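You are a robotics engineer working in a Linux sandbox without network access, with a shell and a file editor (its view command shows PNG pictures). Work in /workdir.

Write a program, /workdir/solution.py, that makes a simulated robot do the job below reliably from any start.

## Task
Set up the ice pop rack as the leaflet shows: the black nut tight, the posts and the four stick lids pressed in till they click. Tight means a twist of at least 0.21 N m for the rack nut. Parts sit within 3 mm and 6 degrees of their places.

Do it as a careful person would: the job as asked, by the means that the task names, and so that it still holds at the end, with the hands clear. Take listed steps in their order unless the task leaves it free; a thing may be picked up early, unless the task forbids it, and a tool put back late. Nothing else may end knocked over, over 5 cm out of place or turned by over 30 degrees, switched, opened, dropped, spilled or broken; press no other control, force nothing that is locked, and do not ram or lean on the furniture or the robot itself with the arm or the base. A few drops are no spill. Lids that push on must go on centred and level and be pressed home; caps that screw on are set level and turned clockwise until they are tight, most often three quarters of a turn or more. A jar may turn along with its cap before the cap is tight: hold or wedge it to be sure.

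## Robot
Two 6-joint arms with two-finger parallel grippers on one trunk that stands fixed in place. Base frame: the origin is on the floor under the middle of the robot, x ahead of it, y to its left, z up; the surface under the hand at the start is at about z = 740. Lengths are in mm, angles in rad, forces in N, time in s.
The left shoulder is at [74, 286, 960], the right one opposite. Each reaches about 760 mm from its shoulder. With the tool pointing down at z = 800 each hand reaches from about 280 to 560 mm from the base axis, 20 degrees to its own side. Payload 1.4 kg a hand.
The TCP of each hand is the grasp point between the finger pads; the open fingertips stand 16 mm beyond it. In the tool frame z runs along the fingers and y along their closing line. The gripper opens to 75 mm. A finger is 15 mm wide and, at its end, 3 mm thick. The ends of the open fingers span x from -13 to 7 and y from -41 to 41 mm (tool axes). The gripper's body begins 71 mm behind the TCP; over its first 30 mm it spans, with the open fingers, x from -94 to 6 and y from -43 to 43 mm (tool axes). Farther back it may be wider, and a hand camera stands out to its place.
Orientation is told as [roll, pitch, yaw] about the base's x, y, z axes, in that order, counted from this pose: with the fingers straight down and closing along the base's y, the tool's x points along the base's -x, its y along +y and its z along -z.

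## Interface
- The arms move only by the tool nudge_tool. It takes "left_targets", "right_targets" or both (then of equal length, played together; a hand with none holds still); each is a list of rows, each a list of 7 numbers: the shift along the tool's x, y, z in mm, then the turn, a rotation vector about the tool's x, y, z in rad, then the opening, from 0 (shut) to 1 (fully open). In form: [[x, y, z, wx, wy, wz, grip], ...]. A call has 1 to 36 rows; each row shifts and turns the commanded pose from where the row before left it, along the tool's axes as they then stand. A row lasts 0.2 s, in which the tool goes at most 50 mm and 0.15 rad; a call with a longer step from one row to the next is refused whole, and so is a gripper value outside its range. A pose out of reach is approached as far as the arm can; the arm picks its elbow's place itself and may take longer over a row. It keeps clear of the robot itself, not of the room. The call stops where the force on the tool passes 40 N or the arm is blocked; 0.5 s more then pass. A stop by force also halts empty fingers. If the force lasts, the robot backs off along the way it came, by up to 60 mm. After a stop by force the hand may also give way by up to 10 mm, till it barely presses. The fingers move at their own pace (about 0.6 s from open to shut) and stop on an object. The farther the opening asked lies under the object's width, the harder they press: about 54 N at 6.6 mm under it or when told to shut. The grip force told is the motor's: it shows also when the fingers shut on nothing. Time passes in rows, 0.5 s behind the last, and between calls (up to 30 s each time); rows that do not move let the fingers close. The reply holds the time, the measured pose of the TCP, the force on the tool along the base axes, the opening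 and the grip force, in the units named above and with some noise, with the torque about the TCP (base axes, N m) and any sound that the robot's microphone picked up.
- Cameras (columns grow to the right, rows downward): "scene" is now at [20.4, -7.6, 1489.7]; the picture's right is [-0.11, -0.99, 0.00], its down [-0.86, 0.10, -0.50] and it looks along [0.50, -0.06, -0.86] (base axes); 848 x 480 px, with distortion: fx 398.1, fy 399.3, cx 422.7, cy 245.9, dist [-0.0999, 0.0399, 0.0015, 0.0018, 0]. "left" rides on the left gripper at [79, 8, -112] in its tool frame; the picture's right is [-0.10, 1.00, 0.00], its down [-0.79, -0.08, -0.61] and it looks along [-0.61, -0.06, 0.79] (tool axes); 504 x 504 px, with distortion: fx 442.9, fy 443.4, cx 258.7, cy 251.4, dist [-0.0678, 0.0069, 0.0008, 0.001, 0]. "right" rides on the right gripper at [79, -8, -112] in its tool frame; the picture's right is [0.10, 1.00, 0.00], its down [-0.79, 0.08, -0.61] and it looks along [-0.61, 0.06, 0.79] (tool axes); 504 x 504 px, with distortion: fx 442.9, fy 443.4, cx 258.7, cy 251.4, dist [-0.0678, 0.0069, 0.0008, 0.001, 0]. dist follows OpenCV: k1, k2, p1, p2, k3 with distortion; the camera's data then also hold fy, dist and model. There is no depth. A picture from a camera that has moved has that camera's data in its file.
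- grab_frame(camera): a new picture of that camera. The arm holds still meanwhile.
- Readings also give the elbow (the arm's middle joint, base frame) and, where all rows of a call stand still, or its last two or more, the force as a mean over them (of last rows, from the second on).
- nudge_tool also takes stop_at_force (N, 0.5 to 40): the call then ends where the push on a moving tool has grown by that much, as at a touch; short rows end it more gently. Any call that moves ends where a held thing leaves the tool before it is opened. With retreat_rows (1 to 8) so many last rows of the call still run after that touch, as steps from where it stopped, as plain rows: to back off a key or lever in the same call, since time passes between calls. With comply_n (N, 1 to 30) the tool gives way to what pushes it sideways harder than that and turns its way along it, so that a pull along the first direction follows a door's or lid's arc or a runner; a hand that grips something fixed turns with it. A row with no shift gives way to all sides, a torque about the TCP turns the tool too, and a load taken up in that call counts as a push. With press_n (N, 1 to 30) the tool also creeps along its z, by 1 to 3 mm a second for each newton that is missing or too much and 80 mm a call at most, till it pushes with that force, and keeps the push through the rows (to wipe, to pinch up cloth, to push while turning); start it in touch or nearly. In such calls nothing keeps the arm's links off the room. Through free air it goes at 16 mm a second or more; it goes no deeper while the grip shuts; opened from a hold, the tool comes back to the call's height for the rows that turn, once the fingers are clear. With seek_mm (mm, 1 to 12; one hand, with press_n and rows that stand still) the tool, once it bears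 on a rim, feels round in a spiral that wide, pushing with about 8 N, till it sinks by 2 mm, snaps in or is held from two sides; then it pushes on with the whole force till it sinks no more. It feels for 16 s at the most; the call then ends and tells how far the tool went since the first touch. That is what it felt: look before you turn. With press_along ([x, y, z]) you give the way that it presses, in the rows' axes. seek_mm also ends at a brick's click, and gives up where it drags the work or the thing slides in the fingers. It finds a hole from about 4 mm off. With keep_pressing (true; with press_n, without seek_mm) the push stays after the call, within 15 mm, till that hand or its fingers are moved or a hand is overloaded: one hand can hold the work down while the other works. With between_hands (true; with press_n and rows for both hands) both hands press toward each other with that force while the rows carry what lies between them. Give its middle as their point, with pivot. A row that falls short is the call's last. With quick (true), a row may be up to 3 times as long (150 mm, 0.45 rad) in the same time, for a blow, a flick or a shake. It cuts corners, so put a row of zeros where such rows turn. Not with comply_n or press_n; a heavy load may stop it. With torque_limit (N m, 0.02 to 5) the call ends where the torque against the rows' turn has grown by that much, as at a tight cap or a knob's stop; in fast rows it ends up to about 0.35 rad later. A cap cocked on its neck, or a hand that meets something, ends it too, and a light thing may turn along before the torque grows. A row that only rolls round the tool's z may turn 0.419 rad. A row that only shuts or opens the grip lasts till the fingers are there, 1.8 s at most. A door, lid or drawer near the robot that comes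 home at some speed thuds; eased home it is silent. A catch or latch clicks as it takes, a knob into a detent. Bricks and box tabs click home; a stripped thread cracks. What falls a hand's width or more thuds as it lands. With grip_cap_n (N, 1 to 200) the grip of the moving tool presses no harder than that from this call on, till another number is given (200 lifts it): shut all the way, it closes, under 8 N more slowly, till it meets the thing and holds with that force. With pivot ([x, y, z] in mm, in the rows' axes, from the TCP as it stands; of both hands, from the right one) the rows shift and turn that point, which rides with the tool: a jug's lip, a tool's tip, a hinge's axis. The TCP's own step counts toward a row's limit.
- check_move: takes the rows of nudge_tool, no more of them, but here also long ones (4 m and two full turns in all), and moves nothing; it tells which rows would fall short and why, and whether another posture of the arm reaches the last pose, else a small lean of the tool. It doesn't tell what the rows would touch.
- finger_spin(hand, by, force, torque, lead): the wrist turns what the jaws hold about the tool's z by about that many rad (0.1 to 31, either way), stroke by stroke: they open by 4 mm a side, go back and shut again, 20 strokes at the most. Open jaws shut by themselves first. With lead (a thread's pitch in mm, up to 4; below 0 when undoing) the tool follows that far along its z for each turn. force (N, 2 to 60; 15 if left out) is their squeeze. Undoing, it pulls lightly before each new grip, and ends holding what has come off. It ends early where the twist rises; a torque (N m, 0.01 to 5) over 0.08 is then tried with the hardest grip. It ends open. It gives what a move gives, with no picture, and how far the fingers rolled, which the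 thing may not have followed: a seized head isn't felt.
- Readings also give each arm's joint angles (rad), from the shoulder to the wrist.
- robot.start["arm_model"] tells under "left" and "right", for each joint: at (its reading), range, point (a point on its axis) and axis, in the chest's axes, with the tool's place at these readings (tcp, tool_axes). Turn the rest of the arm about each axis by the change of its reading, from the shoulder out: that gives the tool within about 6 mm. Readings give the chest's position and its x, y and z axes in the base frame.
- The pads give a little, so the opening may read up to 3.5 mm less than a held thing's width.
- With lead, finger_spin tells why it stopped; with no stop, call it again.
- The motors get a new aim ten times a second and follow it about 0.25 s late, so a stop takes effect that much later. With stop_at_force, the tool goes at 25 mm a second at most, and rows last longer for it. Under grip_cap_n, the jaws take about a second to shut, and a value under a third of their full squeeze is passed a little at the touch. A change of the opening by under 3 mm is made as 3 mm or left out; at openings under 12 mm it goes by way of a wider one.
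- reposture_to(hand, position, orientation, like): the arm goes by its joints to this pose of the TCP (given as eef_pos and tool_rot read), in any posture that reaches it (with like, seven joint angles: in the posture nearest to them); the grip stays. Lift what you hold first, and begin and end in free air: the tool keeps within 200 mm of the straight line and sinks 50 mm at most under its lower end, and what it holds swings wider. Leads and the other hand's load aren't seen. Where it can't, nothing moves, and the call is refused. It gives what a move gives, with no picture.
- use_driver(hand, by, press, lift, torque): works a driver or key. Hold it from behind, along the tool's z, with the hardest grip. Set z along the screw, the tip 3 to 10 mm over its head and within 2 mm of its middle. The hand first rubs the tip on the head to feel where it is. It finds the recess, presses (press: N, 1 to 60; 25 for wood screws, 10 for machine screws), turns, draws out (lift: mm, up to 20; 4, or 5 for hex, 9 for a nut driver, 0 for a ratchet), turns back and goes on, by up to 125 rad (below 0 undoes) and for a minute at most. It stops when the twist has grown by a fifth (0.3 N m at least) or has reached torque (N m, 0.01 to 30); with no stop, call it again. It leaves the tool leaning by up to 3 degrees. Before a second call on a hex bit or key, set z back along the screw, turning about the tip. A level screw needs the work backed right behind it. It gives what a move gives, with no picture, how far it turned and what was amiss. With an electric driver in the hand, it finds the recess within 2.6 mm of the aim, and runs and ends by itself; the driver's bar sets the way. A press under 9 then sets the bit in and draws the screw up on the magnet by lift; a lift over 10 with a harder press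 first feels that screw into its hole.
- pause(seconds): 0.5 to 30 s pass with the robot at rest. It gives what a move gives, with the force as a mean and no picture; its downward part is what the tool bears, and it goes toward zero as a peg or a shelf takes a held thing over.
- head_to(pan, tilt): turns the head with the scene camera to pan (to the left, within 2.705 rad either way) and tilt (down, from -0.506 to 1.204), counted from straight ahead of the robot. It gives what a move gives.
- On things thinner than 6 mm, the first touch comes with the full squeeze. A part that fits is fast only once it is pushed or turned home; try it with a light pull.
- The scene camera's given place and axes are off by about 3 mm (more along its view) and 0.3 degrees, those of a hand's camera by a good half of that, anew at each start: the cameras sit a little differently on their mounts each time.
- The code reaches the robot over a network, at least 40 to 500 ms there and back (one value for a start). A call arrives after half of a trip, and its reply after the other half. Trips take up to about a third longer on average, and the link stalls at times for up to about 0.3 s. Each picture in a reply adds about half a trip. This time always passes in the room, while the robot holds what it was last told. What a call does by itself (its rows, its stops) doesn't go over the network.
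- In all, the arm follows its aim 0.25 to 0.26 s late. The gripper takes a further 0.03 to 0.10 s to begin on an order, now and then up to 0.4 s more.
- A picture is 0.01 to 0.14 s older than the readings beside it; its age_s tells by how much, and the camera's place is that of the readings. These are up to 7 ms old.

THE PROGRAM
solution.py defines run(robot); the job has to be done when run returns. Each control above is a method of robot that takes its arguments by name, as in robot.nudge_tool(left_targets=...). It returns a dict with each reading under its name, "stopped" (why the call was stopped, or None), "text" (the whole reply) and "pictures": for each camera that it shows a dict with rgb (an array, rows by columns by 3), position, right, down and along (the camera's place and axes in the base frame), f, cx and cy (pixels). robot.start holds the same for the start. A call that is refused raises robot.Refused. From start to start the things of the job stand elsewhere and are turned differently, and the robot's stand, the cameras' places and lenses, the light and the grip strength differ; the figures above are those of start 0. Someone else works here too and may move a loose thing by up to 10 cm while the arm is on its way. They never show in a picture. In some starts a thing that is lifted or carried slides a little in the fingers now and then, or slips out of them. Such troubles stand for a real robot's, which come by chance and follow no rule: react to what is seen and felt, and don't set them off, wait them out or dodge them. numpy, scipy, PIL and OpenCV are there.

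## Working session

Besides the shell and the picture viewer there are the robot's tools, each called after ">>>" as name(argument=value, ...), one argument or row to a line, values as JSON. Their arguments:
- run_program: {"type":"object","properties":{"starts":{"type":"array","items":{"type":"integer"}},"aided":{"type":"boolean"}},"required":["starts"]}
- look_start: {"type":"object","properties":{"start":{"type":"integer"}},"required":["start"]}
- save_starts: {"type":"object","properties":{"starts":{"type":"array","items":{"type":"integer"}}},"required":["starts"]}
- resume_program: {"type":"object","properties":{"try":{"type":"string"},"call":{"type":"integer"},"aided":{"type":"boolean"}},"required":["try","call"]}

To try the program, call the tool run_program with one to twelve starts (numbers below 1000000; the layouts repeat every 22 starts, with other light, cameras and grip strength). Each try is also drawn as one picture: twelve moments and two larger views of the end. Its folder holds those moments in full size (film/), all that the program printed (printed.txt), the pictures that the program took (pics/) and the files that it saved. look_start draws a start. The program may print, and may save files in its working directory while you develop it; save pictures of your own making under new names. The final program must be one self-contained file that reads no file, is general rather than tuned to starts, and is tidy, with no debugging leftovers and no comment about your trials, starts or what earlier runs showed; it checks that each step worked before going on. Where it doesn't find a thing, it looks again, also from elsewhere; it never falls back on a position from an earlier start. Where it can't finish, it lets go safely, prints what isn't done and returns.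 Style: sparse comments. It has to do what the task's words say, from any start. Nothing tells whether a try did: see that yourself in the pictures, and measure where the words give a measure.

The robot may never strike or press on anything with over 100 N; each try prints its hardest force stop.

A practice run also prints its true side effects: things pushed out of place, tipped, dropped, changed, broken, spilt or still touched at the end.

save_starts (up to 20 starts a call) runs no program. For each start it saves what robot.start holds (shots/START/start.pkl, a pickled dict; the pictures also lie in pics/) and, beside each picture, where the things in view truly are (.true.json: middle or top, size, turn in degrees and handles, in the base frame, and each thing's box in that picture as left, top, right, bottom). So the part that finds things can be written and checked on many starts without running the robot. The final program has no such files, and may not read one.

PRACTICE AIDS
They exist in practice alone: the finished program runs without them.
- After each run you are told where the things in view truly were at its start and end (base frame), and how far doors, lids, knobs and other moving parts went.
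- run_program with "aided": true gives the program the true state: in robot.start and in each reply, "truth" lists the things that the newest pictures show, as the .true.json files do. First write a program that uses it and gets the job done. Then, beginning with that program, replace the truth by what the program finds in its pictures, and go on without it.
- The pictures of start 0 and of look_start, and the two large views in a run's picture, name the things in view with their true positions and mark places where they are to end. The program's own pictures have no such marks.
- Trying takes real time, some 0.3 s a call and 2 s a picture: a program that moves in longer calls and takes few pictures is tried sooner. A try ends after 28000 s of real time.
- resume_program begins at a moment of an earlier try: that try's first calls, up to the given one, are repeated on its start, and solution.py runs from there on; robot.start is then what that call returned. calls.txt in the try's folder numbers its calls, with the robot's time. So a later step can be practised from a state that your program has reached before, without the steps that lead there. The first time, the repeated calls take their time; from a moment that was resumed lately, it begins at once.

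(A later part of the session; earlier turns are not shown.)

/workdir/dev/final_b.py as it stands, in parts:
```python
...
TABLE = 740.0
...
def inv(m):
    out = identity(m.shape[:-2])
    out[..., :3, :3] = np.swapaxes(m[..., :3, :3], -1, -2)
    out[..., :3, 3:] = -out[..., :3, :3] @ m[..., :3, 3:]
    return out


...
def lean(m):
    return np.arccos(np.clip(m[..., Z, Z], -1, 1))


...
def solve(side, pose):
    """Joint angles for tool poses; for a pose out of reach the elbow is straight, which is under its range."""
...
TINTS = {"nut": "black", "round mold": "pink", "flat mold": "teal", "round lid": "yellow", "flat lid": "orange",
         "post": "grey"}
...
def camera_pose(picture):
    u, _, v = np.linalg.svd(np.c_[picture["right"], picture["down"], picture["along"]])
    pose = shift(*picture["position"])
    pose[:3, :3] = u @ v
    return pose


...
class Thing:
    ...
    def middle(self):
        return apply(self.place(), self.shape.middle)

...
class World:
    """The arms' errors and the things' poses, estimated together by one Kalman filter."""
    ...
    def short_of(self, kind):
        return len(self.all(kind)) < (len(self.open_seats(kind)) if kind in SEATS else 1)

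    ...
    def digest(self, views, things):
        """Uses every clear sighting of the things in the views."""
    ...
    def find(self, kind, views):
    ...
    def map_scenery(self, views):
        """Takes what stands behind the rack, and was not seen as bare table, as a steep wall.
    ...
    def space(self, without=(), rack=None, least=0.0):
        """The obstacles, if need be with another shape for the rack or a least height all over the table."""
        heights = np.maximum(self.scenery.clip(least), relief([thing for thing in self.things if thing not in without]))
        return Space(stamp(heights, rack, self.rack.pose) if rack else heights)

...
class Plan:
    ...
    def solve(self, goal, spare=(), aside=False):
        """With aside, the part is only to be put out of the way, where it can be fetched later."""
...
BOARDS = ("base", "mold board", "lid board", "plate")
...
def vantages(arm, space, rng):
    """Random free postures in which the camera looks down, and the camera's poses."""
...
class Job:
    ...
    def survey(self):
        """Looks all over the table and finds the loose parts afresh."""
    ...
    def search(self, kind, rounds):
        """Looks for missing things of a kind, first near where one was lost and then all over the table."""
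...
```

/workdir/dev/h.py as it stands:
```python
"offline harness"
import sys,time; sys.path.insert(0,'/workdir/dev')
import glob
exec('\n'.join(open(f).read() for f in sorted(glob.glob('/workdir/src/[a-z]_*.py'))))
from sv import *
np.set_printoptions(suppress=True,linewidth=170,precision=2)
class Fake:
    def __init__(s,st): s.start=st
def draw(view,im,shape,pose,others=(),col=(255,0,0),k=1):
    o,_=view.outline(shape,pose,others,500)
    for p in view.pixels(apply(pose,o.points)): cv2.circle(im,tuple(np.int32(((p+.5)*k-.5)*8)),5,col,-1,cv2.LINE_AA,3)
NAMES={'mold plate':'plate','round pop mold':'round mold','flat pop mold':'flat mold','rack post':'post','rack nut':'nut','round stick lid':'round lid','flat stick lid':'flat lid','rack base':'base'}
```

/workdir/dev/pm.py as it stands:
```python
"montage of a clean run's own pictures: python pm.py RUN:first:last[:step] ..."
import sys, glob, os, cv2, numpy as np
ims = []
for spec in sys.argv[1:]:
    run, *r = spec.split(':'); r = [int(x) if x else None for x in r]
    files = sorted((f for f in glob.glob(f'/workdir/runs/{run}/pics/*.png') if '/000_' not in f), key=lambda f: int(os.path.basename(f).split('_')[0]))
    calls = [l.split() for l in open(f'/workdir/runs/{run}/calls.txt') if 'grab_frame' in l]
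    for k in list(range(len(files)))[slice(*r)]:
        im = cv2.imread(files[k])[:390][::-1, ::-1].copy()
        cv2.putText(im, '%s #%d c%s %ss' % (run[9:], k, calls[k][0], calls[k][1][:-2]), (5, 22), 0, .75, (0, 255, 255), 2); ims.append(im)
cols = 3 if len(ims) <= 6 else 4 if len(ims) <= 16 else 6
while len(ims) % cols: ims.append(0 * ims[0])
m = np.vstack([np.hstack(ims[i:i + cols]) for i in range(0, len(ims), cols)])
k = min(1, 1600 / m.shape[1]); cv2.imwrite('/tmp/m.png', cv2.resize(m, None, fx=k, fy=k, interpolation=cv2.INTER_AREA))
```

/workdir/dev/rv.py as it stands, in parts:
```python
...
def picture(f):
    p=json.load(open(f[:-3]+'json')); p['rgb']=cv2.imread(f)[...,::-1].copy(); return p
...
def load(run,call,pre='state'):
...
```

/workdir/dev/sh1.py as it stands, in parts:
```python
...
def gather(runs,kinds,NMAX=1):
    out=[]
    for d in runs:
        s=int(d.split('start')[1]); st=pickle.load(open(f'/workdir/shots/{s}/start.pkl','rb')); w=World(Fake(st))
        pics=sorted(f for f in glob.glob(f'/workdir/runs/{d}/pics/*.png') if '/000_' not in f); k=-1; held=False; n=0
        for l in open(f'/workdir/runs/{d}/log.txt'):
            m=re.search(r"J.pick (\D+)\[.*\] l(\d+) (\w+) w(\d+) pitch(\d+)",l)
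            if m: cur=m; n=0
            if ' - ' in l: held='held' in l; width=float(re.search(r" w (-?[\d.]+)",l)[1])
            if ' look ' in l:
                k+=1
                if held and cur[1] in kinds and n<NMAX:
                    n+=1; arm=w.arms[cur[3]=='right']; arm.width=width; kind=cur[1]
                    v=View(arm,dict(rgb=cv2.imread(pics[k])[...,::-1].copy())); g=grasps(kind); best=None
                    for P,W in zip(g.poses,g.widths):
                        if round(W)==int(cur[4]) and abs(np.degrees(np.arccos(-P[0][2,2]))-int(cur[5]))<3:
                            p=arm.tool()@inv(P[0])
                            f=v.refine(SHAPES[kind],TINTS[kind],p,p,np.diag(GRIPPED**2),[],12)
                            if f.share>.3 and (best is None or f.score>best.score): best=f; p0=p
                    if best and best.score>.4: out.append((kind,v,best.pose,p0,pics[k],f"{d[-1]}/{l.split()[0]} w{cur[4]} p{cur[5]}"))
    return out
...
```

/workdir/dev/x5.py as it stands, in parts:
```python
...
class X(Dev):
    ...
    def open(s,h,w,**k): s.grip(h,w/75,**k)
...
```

View /tmp/m1.png

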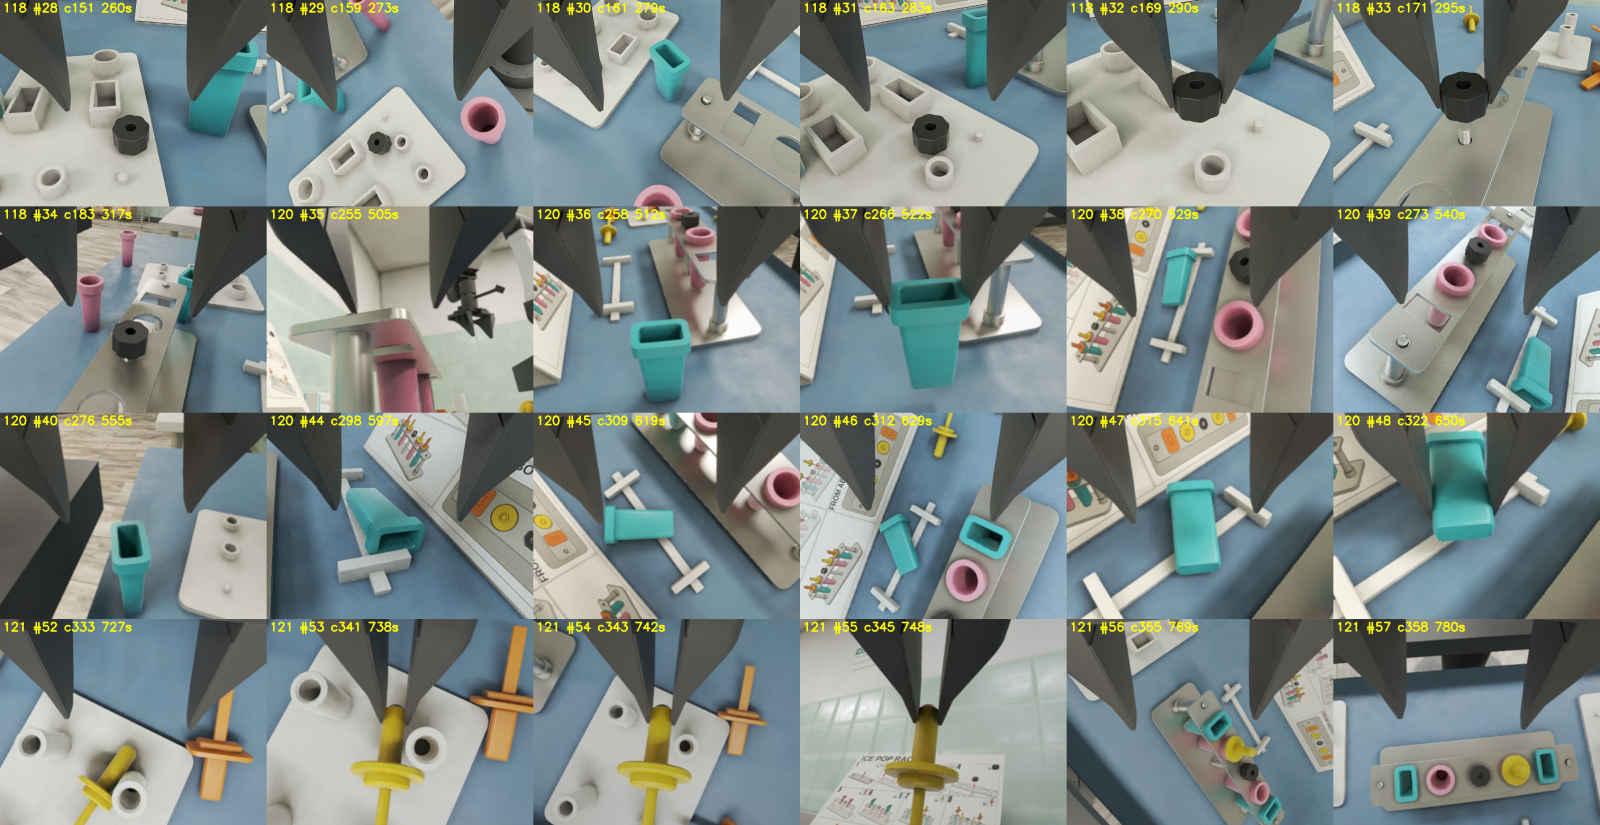

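View /tmp/m2.png

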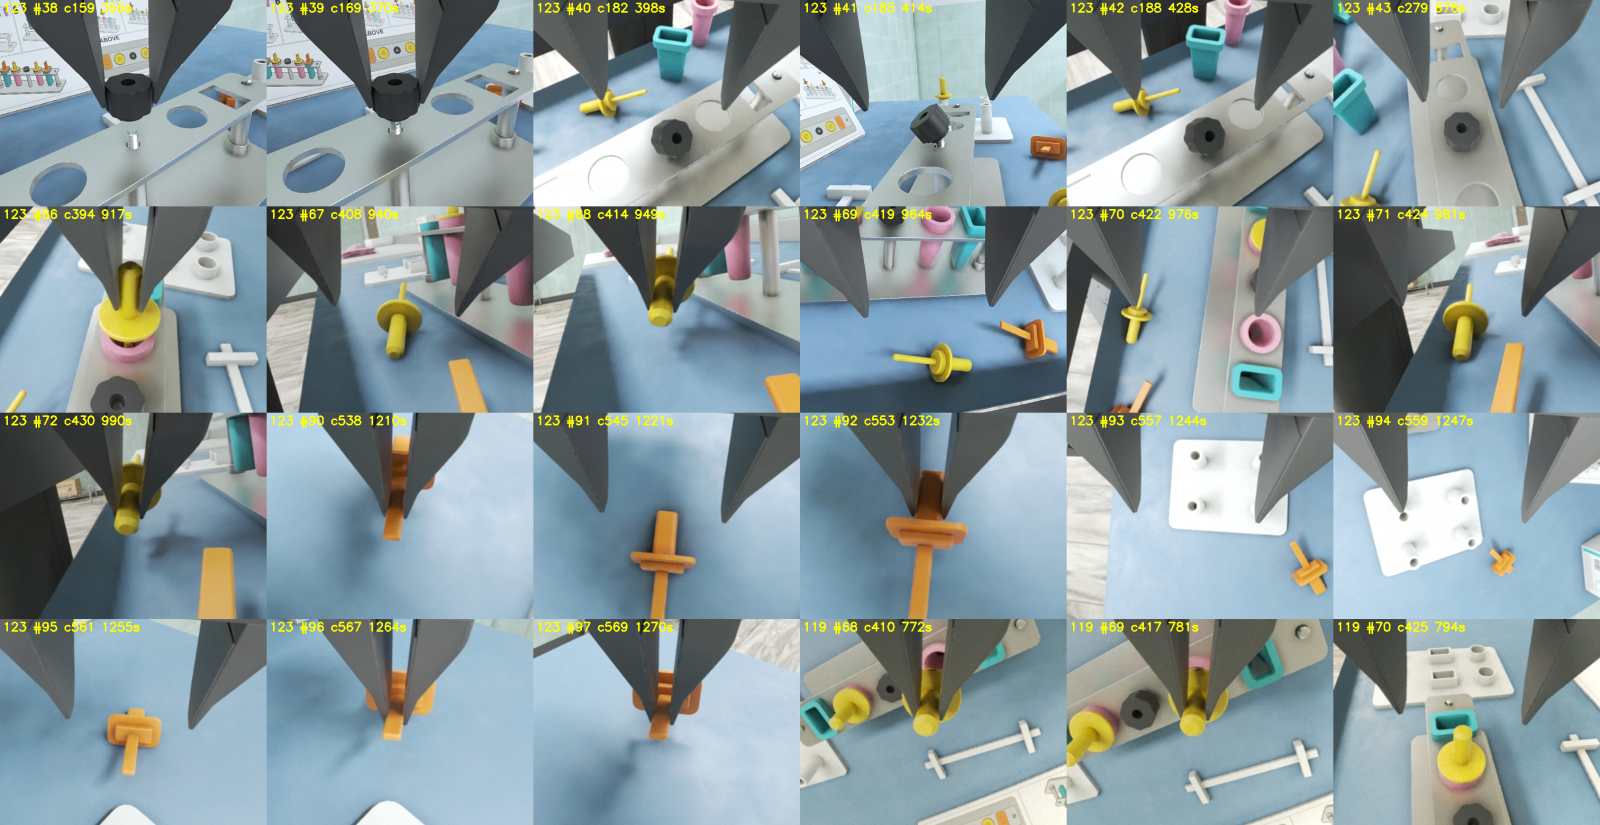

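View /tmp/m3.png

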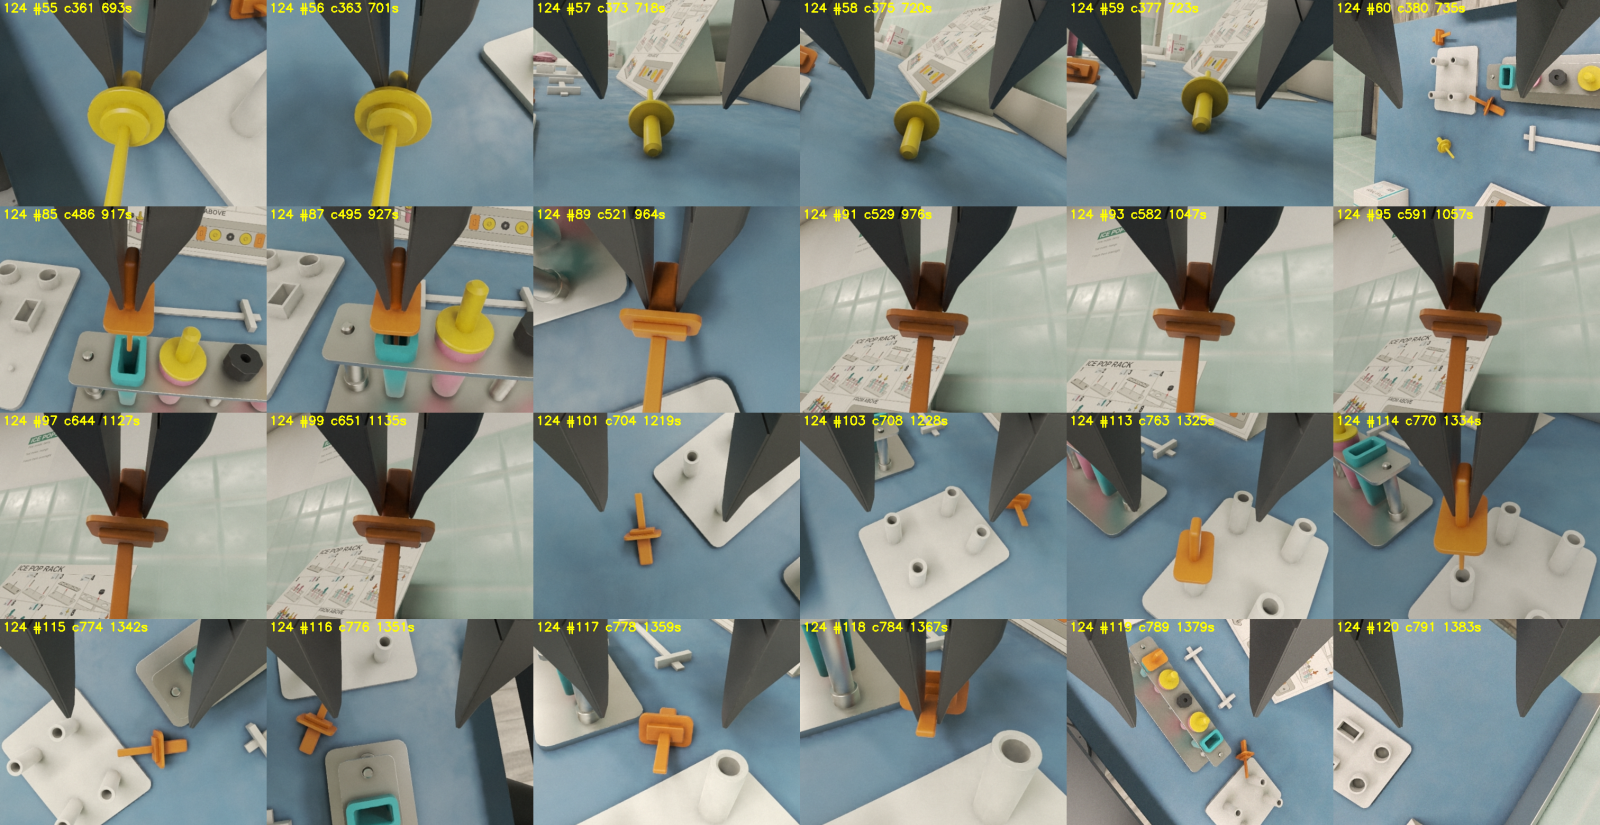

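View /tmp/m4.png

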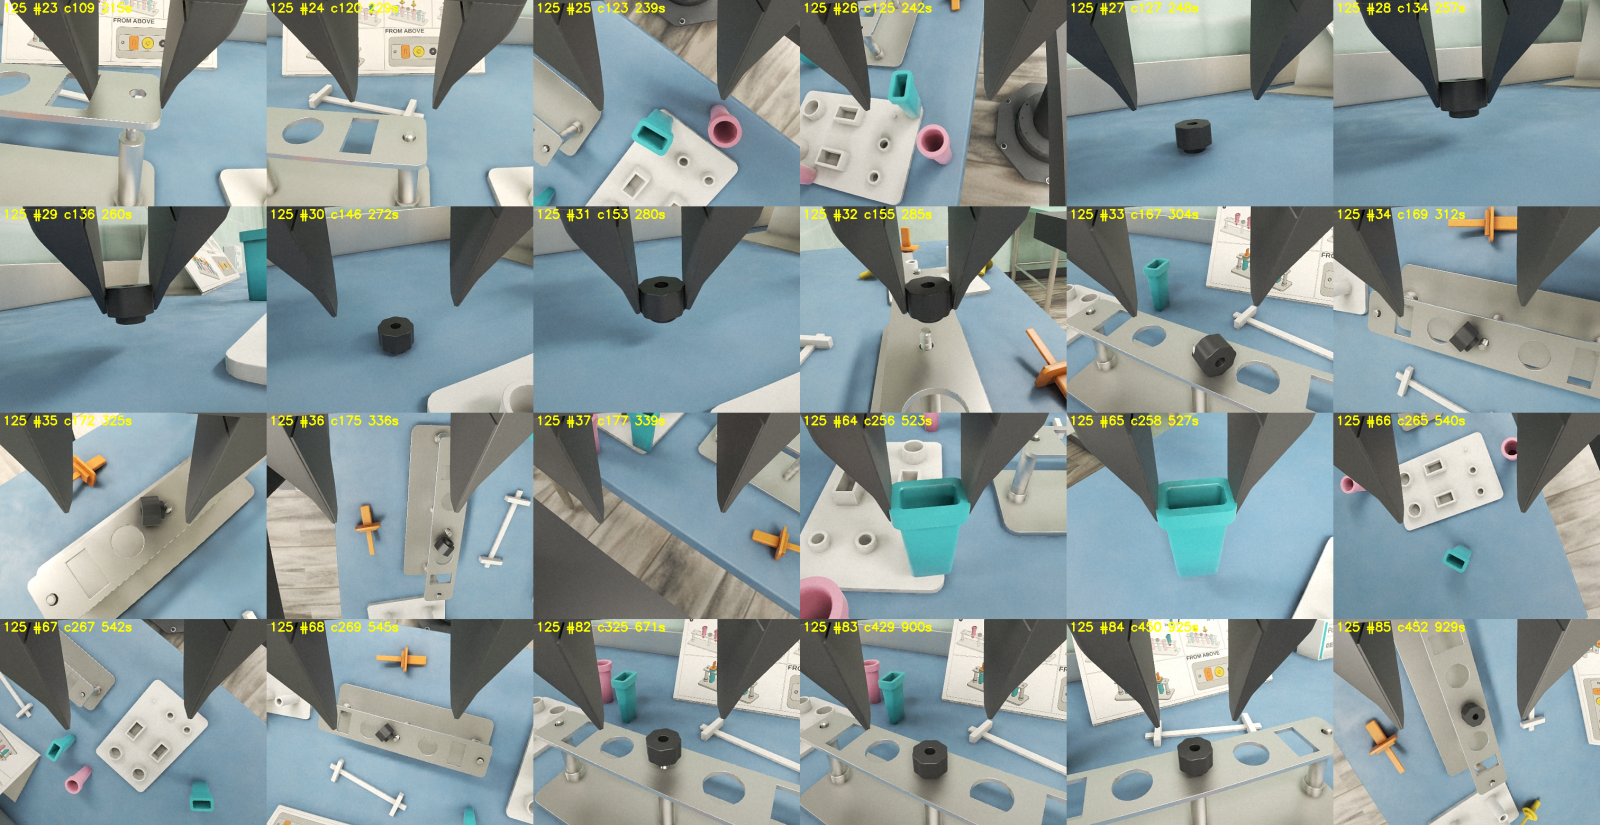

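```bash
cd /workdir/dev; python pm.py 029_start119:12:17 029_start119:25:28 029_start126:22:27 029_start117:12:18 029_start117:51:56; cp /tmp/m.png /tmp/m1.png; python pm.py 029_start122:70:88 029_start124:119:137:3; cp /tmp/m.png /tmp/m2.png; cd ..; cmp solution.py dev/final_b.py && echo clean; tail -14 solution.py
```

```text
clean
                self.persist(self.install, kind)


def run(robot):
    job = Job(robot)
    try:
        job.work()
    except Setback as reason:
        undone = [kind for kind in SEATS for _ in job.world.open_seats(kind)]
        print(f"Not done: {', '.join(undone)} ({reason}).")
    try:
        job.persist(job.park)
    except Setback as reason:
        print(f"The arms are not parked ({reason}).")
```

View /tmp/m1.png

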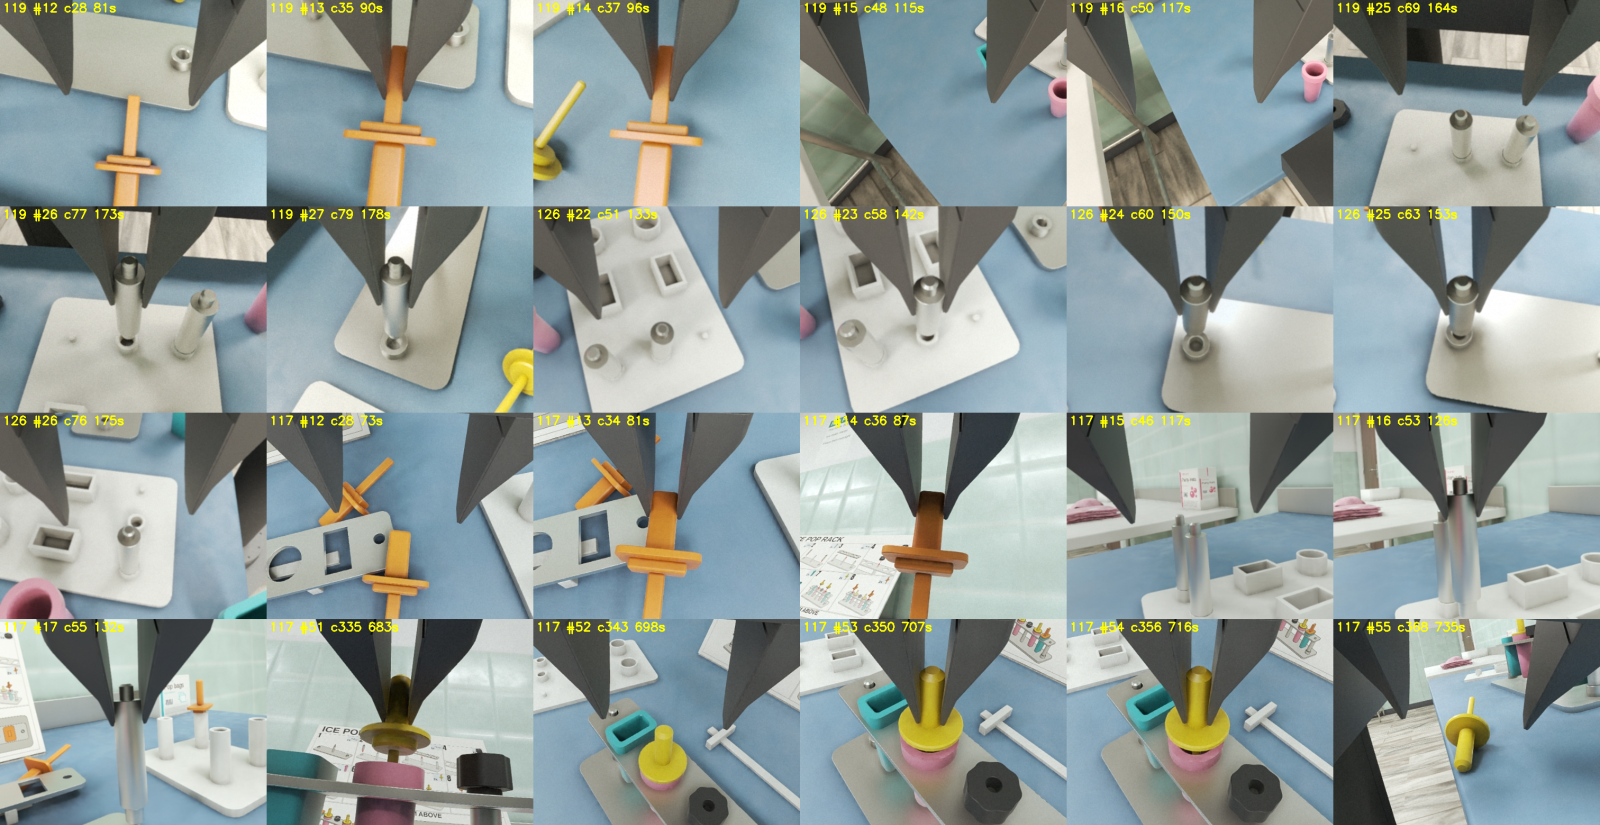

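View /tmp/m2.png

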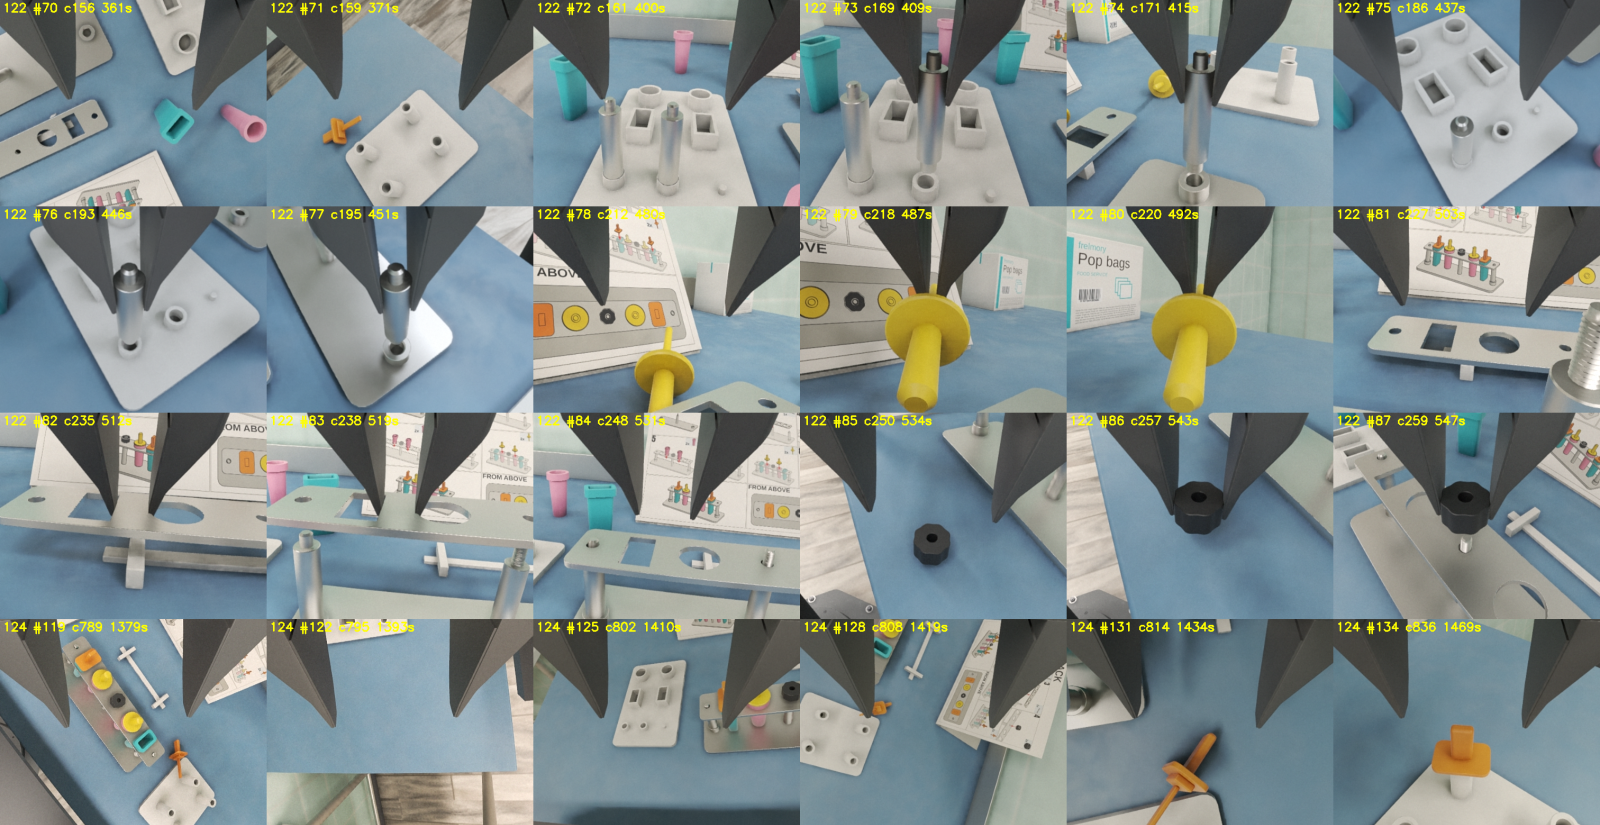

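>>> save_starts(
  starts=[122,125],
)

```text
shots/122: start.pkl, pics/000_scene.true.json, pics/000_right.true.json, pics/000_left.true.json
shots/125: start.pkl, pics/000_scene.true.json, pics/000_right.true.json, pics/000_left.true.json
```

```bash
cd /workdir/dev; python pm.py 029_start122:0:24; cat t100.py | head -30; cat v2.py | head -30
```

```text
from rv import *
run='026_start100'
files=sorted((f for f in glob.glob(f'/workdir/runs/{run}/pics/*.png') if '/000_' not in f),key=lambda f:int(os.path.basename(f).split('_')[0]))
start={'pictures':{n:picture(f'/workdir/runs/{run}/pics/000_{n}.png') for n in ('left','right')}}
for n in ('left','right'): start.update({n+'_eef_pos':[300,0,950],n+'_tool_rot':[0,0,0],n+'_ft_force':[0,0,0],n+'_torque':[0,0,0],n+'_grip_width':75})
job=Job(Fake(start)); w=job.world; arm=w.arms[1]
m=np.eye(4); m[:3]=[[.097,-.787,-.6093,79.0],[.9953,.0766,.0595,-7.6],[0,-.6122,.7907,-112.0]]
u,_,vv=np.linalg.svd(m[:3,:3]); m[:3,:3]=u@vv; arm.lens_mount=m
def vw(k,width=12.5):
    p=picture(files[k]); arm.pose=camera_pose(p)@inv(arm.lens_mount); arm.q=solve(arm.side,arm.pose); arm.width=width
    v=View(arm,p); v.rgb=p['rgb']; v.call=k; w.attend(v); return v
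if __name__=='__main__':
    v=vw(65); best=[]
    for h in (24,32,41):
        for pitch in range(-60,-10,10):
            g=pinch(0,h,rad(pitch),5)
            f=v.locate(SHAPES['round lid'],'yellow',arm.tool()@inv(g),np.diag(GRIPPED**2),[],w.rng); best.append((f.rank,f.score,f.share,h,pitch))
    print(sorted(best)[::-1][:5])
    _,_,_,h,pitch=max(best); g=pinch(0,h,rad(pitch),5)
    t=w.add('round lid',arm.tool()@inv(g),GRIPPED); t.floor=0; w.attach(arm,t,g); items=[]
    for k in range(65,73):
        v=vw(k)
        try: w.track(v,t)
        except Setback as e: print(e)
        d=untwist(shift(*-PAD)@t.pose@g@shift(*PAD)); print(k,v.used.get(t),d[:3],np.degrees(d[3:]),'lean %.0f'%np.degrees(lean(t.place())))
        items.append(crop(v,[(t.shape,t.place())],(170,120,350,340),2)[::-1,::-1])
    cv2.imwrite('/tmp/m.png',np.vstack([np.hstack(items[:4]),np.hstack(items[4:])])[...,::-1])
from h import *
def load(s):
    st,log=survey(s); w=World(Fake(st)); views=[]
    for l in log:
        a=w.arms[l['hand']=='right']; a.q=l['q']; a.width=l['width']; views.append(View(a,l['pic'])); views[-1].rgb=l['pic']['rgb']
    return w,views
def show(w,views,path='a.png',size=420):
    ims=[]
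    for v in views:
        w.attend(v); im=v.rgb.copy()
        for t in w.things: draw(v,im,t.shape,t.pose,w.in_front(v,t.shape,t.pose,t),(255,0,0) if t in v.used else (0,0,0))
        ims.append(im[:380])
    sheet(ims,4,path); cv2.imwrite(path,cv2.resize(cv2.imread(path),None,fx=size/504,fy=size/504,interpolation=cv2.INTER_AREA))
if __name__=='__main__':
    for k in TINTS: print(k,[round(np.degrees(lean(r))) for r in rests(k)])
    s=int(sys.argv[1]); w,views=load(s)
    for kind in ('base','mold board','lid board','plate'):
        t=time.time(); th=w.find_flat(kind,views); print(kind,th and (th.middle(),np.degrees(heading(th.pose)).round(1),sum(th in v.used for v in views)),round(time.time()-t,1))
    w.digest(views,w.things)
    for kind in list(TINTS)[1:]:
        t=time.time(); w.find_parts(kind,views); print(kind,[(th.middle(),np.degrees(lean(th.pose)).round(1),sum(th in v.used for v in views)) for th in w.all(kind)],round(time.time()-t,1))
    for t in truths(s): print(t['name'],t['centre'],t['yaw'],t['tilt'])
    show(w,views)
```

View /tmp/m.png

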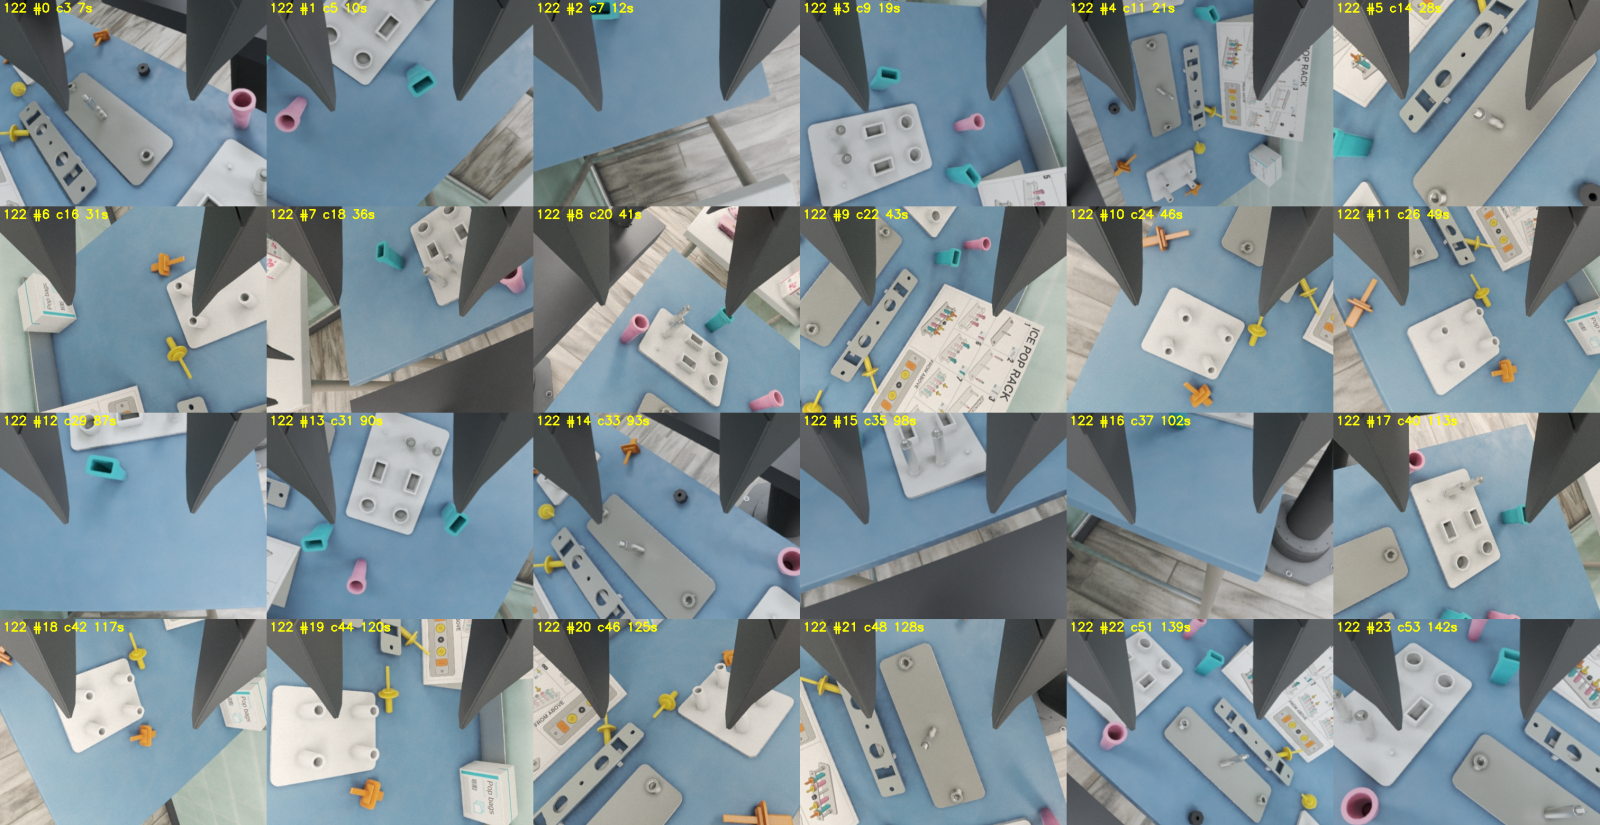

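```bash
cd /workdir/dev; cat > cl.py <<'EOF'
"replay the pictures of a clean run"
from rv import *
def clean(run,s):
    files=sorted((f for f in glob.glob(f'/workdir/runs/{run}/pics/*.png') if '/000_' not in f),key=lambda f:int(os.path.basename(f).split('_')[0]))
    job=Job(Fake(pickle.load(open(f'/workdir/shots/{s}/start.pkl','rb')))); w=job.world
    def look(k,width=75):
        p=picture(files[k]); arm=w.arms['right' in files[k]]
        arm.pose=camera_pose(p)@inv(arm.lens_mount); arm.q=solve(arm.side,arm.pose); arm.width=width
        arm.picture=lambda: p
        v=w.look(arm); v.rgb=p['rgb']; v.call=k; return v
    return job,w,look
def tell(w): print([(t.kind,*map(int,t.middle()),round(np.degrees(lean(t.pose)))) for t in w.things],flush=True)
def survey_(w,views):
    for kind in BOARDS: w.find(kind,views)
    w.digest(views,list(w.things))
    for kind in TINTS: w.find(kind,views)
    w.map_scenery(views)
EOF
cat > /tmp/t122.py <<'EOF'
import sys; sys.path.insert(0,'/workdir/dev')
from cl import *
job,w,look=clean('029_start122',122)
views=[look(k) for k in range(12)]
survey_(w,views); tell(w)
for a in range(12,72,10):
    n=len(w.things); vs=[look(k) for k in range(a,a+10)]
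    short=[k for k in (*BOARDS[1:],*TINTS) if w.short_of(k)]
    print(a,'short',short)
    for k in short[:1]: w.find(k,vs)
    tell(w)
EOF
python /tmp/t122.py
```

```text
[('base', 419, -145, 792, 0), ('mold board', 422, 166, 754, 0), ('lid board', 407, -510, 773, 0), ('plate', 542, -198, 756, 0), ('plate rest', 542, -198, 746, 0), ('nut', 272, -155, 749, 0), ('round mold', 264, 88, 785, 0), ('round mold', 660, 159, 783, 0), ('flat mold', 461, 307, 782, 0), ('flat mold', 594, 53, 782, 0), ('round lid', 525, -432, 761, 111), ('round lid', 605, -314, 763, 110), ('flat lid', 473, -626, 758, 108), ('flat lid', 257, -351, 759, 107), ('post', 342, 166, 793, 0), ('post', 342, 216, 793, 0)]
12 short []
[('base', 420, -147, 792, 0), ('mold board', 423, 168, 754, 0), ('lid board', 407, -511, 773, 0), ('plate', 543, -198, 756, 0), ('plate rest', 543, -198, 746, 0), ('nut', 273, -155, 750, 0), ('round mold', 262, 88, 786, 0), ('round mold', 660, 161, 783, 0), ('flat mold', 462, 308, 783, 0), ('flat mold', 594, 53, 783, 0), ('round lid', 525, -432, 762, 111), ('round lid', 606, -314, 762, 110), ('flat lid', 473, -627, 758, 108), ('flat lid', 257, -352, 759, 107), ('post', 343, 168, 793, 0), ('post', 343, 217, 793, 0)]
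22 short []
[('base', 420, -147, 792, 0), ('mold board', 423, 168, 754, 0), ('lid board', 407, -512, 773, 0), ('plate', 543, -198, 756, 0), ('plate rest', 543, -198, 746, 0), ('nut', 273, -154, 752, 0), ('round mold', 262, 88, 785, 0), ('round mold', 661, 161, 783, 0), ('flat mold', 462, 308, 783, 0), ('flat mold', 594, 53, 783, 0), ('round lid', 525, -432, 762, 111), ('round lid', 606, -314, 762, 110), ('flat lid', 473, -627, 758, 108), ('flat lid', 257, -352, 759, 107), ('post', 344, 168, 793, 0), ('post', 343, 217, 793, 0)]
32 short []
[('base', 420, -147, 793, 0), ('mold board', 423, 168, 754, 0), ('lid board', 407, -512, 773, 0), ('plate', 543, -198, 756, 0), ('plate rest', 543, -198, 746, 0), ('nut', 273, -154, 751, 0), ('round mold', 262, 88, 785, 0), ('round mold', 660, 161, 783, 0), ('flat mold', 461, 308, 783, 0), ('flat mold', 594, 53, 783, 0), ('round lid', 526, -432, 762, 111), ('round lid', 607, -314, 762, 110), ('flat lid', 474, -627, 758, 108), ('flat lid', 257, -352, 759, 107), ('post', 343, 168, 793, 0), ('post', 343, 218, 793, 0)]
42 short []
[('base', 420, -147, 793, 0), ('mold board', 423, 168, 754, 0), ('lid board', 407, -512, 773, 0), ('plate', 543, -198, 756, 0), ('plate rest', 543, -198, 746, 0), ('nut', 273, -155, 751, 0), ('round mold', 262, 88, 784, 0), ('round mold', 660, 161, 783, 0), ('flat mold', 461, 308, 784, 0), ('flat mold', 594, 53, 783, 0), ('round lid', 526, -432, 762, 111), ('round lid', 607, -314, 762, 110), ('flat lid', 474, -627, 758, 108), ('flat lid', 257, -353, 759, 107), ('post', 343, 168, 793, 0), ('post', 343, 218, 792, 0)]
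52 short []
[('base', 420, -147, 793, 0), ('mold board', 423, 168, 754, 0), ('lid board', 407, -512, 773, 0), ('plate', 543, -198, 756, 0), ('plate rest', 543, -198, 746, 0), ('nut', 273, -155, 751, 0), ('round mold', 262, 88, 785, 0), ('round mold', 660, 161, 783, 0), ('flat mold', 461, 308, 784, 0), ('flat mold', 594, 53, 783, 0), ('round lid', 526, -432, 762, 111), ('round lid', 607, -314, 762, 110), ('flat lid', 474, -627, 758, 108), ('flat lid', 257, -353, 759, 107), ('post', 343, 168, 793, 0), ('post', 343, 218, 793, 0)]
62 short []
[('base', 420, -147, 793, 0), ('mold board', 423, 168, 754, 0), ('lid board', 407, -512, 773, 0), ('plate', 543, -198, 756, 0), ('plate rest', 543, -198, 746, 0), ('nut', 273, -155, 751, 0), ('round mold', 262, 88, 785, 0), ('round mold', 660, 161, 783, 0), ('flat mold', 461, 308, 784, 0), ('flat mold', 594, 53, 783, 0), ('round lid', 526, -432, 762, 111), ('round lid', 607, -314, 762, 110), ('flat lid', 474, -627, 758, 108), ('flat lid', 257, -353, 759, 107), ('post', 343, 168, 793, 0), ('post', 343, 218, 793, 0)]
```

```bash
cd /workdir/dev; cat > /tmp/t122.py <<'EOF'
import sys; sys.path.insert(0,'/workdir/dev')
from cl import *
job,w,look=clean('029_start122',122)
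n=[0]; real=World.look
def scan(points,count):
    free = w.space(least=TABLE + 115); [vantages(arm, free, w.rng) for arm in w.arms]
    vs=[look(k) for k in range(n[0],n[0]+count)]; n[0]+=count; print('scan',n[0],count); return vs
job.scan=scan
if len(sys.argv)>1: w.rng=np.random.default_rng(int(sys.argv[1]))
job.survey(); tell(w)
for other in (*BOARDS[1:], *TINTS):
    if w.short_of(other): print('short of',other)
    job.search(other, 5 if other == 'post' else 2)
tell(w)
EOF
export OMP_NUM_THREADS=1 OPENBLAS_NUM_THREADS=1; python /tmp/t122.py & python /tmp/t122.py 1 > /tmp/o1; wait; cat /tmp/o1; grep grab /workdir/runs/029_start122/calls.txt | awk '{printf "%d:%s ", NR-1, $2}' | cut -c1-900
```

```text
scan 12 12
[('base', 422, -148, 792, 0), ('mold board', 425, 165, 754, 0), ('lid board', 408, -512, 773, 0), ('plate', 544, -199, 756, 0), ('plate rest', 544, -199, 746, 0), ('nut', 274, -156, 749, 0), ('round mold', 265, 87, 783, 0), ('round mold', 662, 158, 783, 0), ('flat mold', 464, 305, 782, 0), ('flat mold', 597, 52, 782, 0), ('round lid', 527, -434, 761, 110), ('round lid', 607, -316, 763, 111), ('flat lid', 473, -628, 758, 108), ('flat lid', 258, -353, 758, 107), ('post', 345, 165, 793, 0), ('post', 345, 215, 793, 0)]
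[('base', 422, -148, 792, 0), ('mold board', 425, 165, 754, 0), ('lid board', 408, -512, 773, 0), ('plate', 544, -199, 756, 0), ('plate rest', 544, -199, 746, 0), ('nut', 274, -156, 749, 0), ('round mold', 265, 87, 783, 0), ('round mold', 662, 158, 783, 0), ('flat mold', 464, 305, 782, 0), ('flat mold', 597, 52, 782, 0), ('round lid', 527, -434, 761, 110), ('round lid', 607, -316, 763, 111), ('flat lid', 473, -628, 758, 108), ('flat lid', 258, -353, 758, 107), ('post', 345, 165, 793, 0), ('post', 345, 215, 793, 0)]
scan 12 12
[('base', 419, -146, 792, 0), ('mold board', 423, 166, 754, 0), ('lid board', 407, -511, 773, 0), ('plate', 543, -198, 756, 0), ('plate rest', 543, -198, 746, 0), ('nut', 272, -155, 749, 0), ('round mold', 264, 88, 785, 0), ('round mold', 660, 159, 783, 0), ('flat mold', 462, 306, 782, 0), ('flat mold', 595, 53, 782, 0), ('round lid', 526, -432, 761, 111), ('round lid', 605, -314, 763, 110), ('flat lid', 473, -626, 758, 108), ('flat lid', 257, -351, 759, 107), ('post', 343, 166, 793, 0), ('post', 343, 216, 793, 0)]
[('base', 419, -146, 792, 0), ('mold board', 423, 166, 754, 0), ('lid board', 407, -511, 773, 0), ('plate', 543, -198, 756, 0), ('plate rest', 543, -198, 746, 0), ('nut', 272, -155, 749, 0), ('round mold', 264, 88, 785, 0), ('round mold', 660, 159, 783, 0), ('flat mold', 462, 306, 782, 0), ('flat mold', 595, 53, 782, 0), ('round lid', 526, -432, 761, 111), ('round lid', 605, -314, 763, 110), ('flat lid', 473, -626, 758, 108), ('flat lid', 257, -351, 759, 107), ('post', 343, 166, 793, 0), ('post', 343, 216, 793, 0)]
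0:7.8 1:10.7 2:12.9 3:19.6 4:21.9 5:28.5 6:31.6 7:36.0 8:41.0 9:43.5 10:46.0 11:49.0 12:87.8 13:90.9 14:93.7 15:98.4 16:102.0 17:113.1 18:117.8 19:120.0 20:125.2 21:128.7 22:139.8 23:142.2 24:146.1 25:149.4 26:154.6 27:166.1 28:168.4 29:170.6 30:173.9 31:178.0 32:186.8 33:189.7 34:196.9 35:199.0 36:201.1 37:204.0 38:215.2 39:217.6 40:223.1 41:227.1 42:237.4 43:240.7 44:243.9 45:248.7 46:254.0 47:256.3 48:259.1 49:262.3 50:266.0 51:269.9 52:279.5 53:283.8 54:285.8 55:289.7 56:294.4 57:297.9 58:305.1 59:308.6 60:314.8 61:317.7 62:327.6 63:335.0 64:337.6 65:339.8 66:342.6 67:354.4 68:357.0 69:359.1 70:361.7 71:371.5 72:400.2 73:409.7 74:415.0 75:437.5 76:446.0 77:451.4 78:480.0 79:487.6 80:492.1 81:503.7 82:512.8 83:519.5 84:531.0 85:534.9 86:543.8 87:547.2 88:566.0 89:766.0 90:773.7 91:782.5 92:786.4 93:800.2 94:808.5 95:818.1 96:823.5 97:837.5 98:846.9 99:855.1 100:857.9 101:876.5 102:888
```

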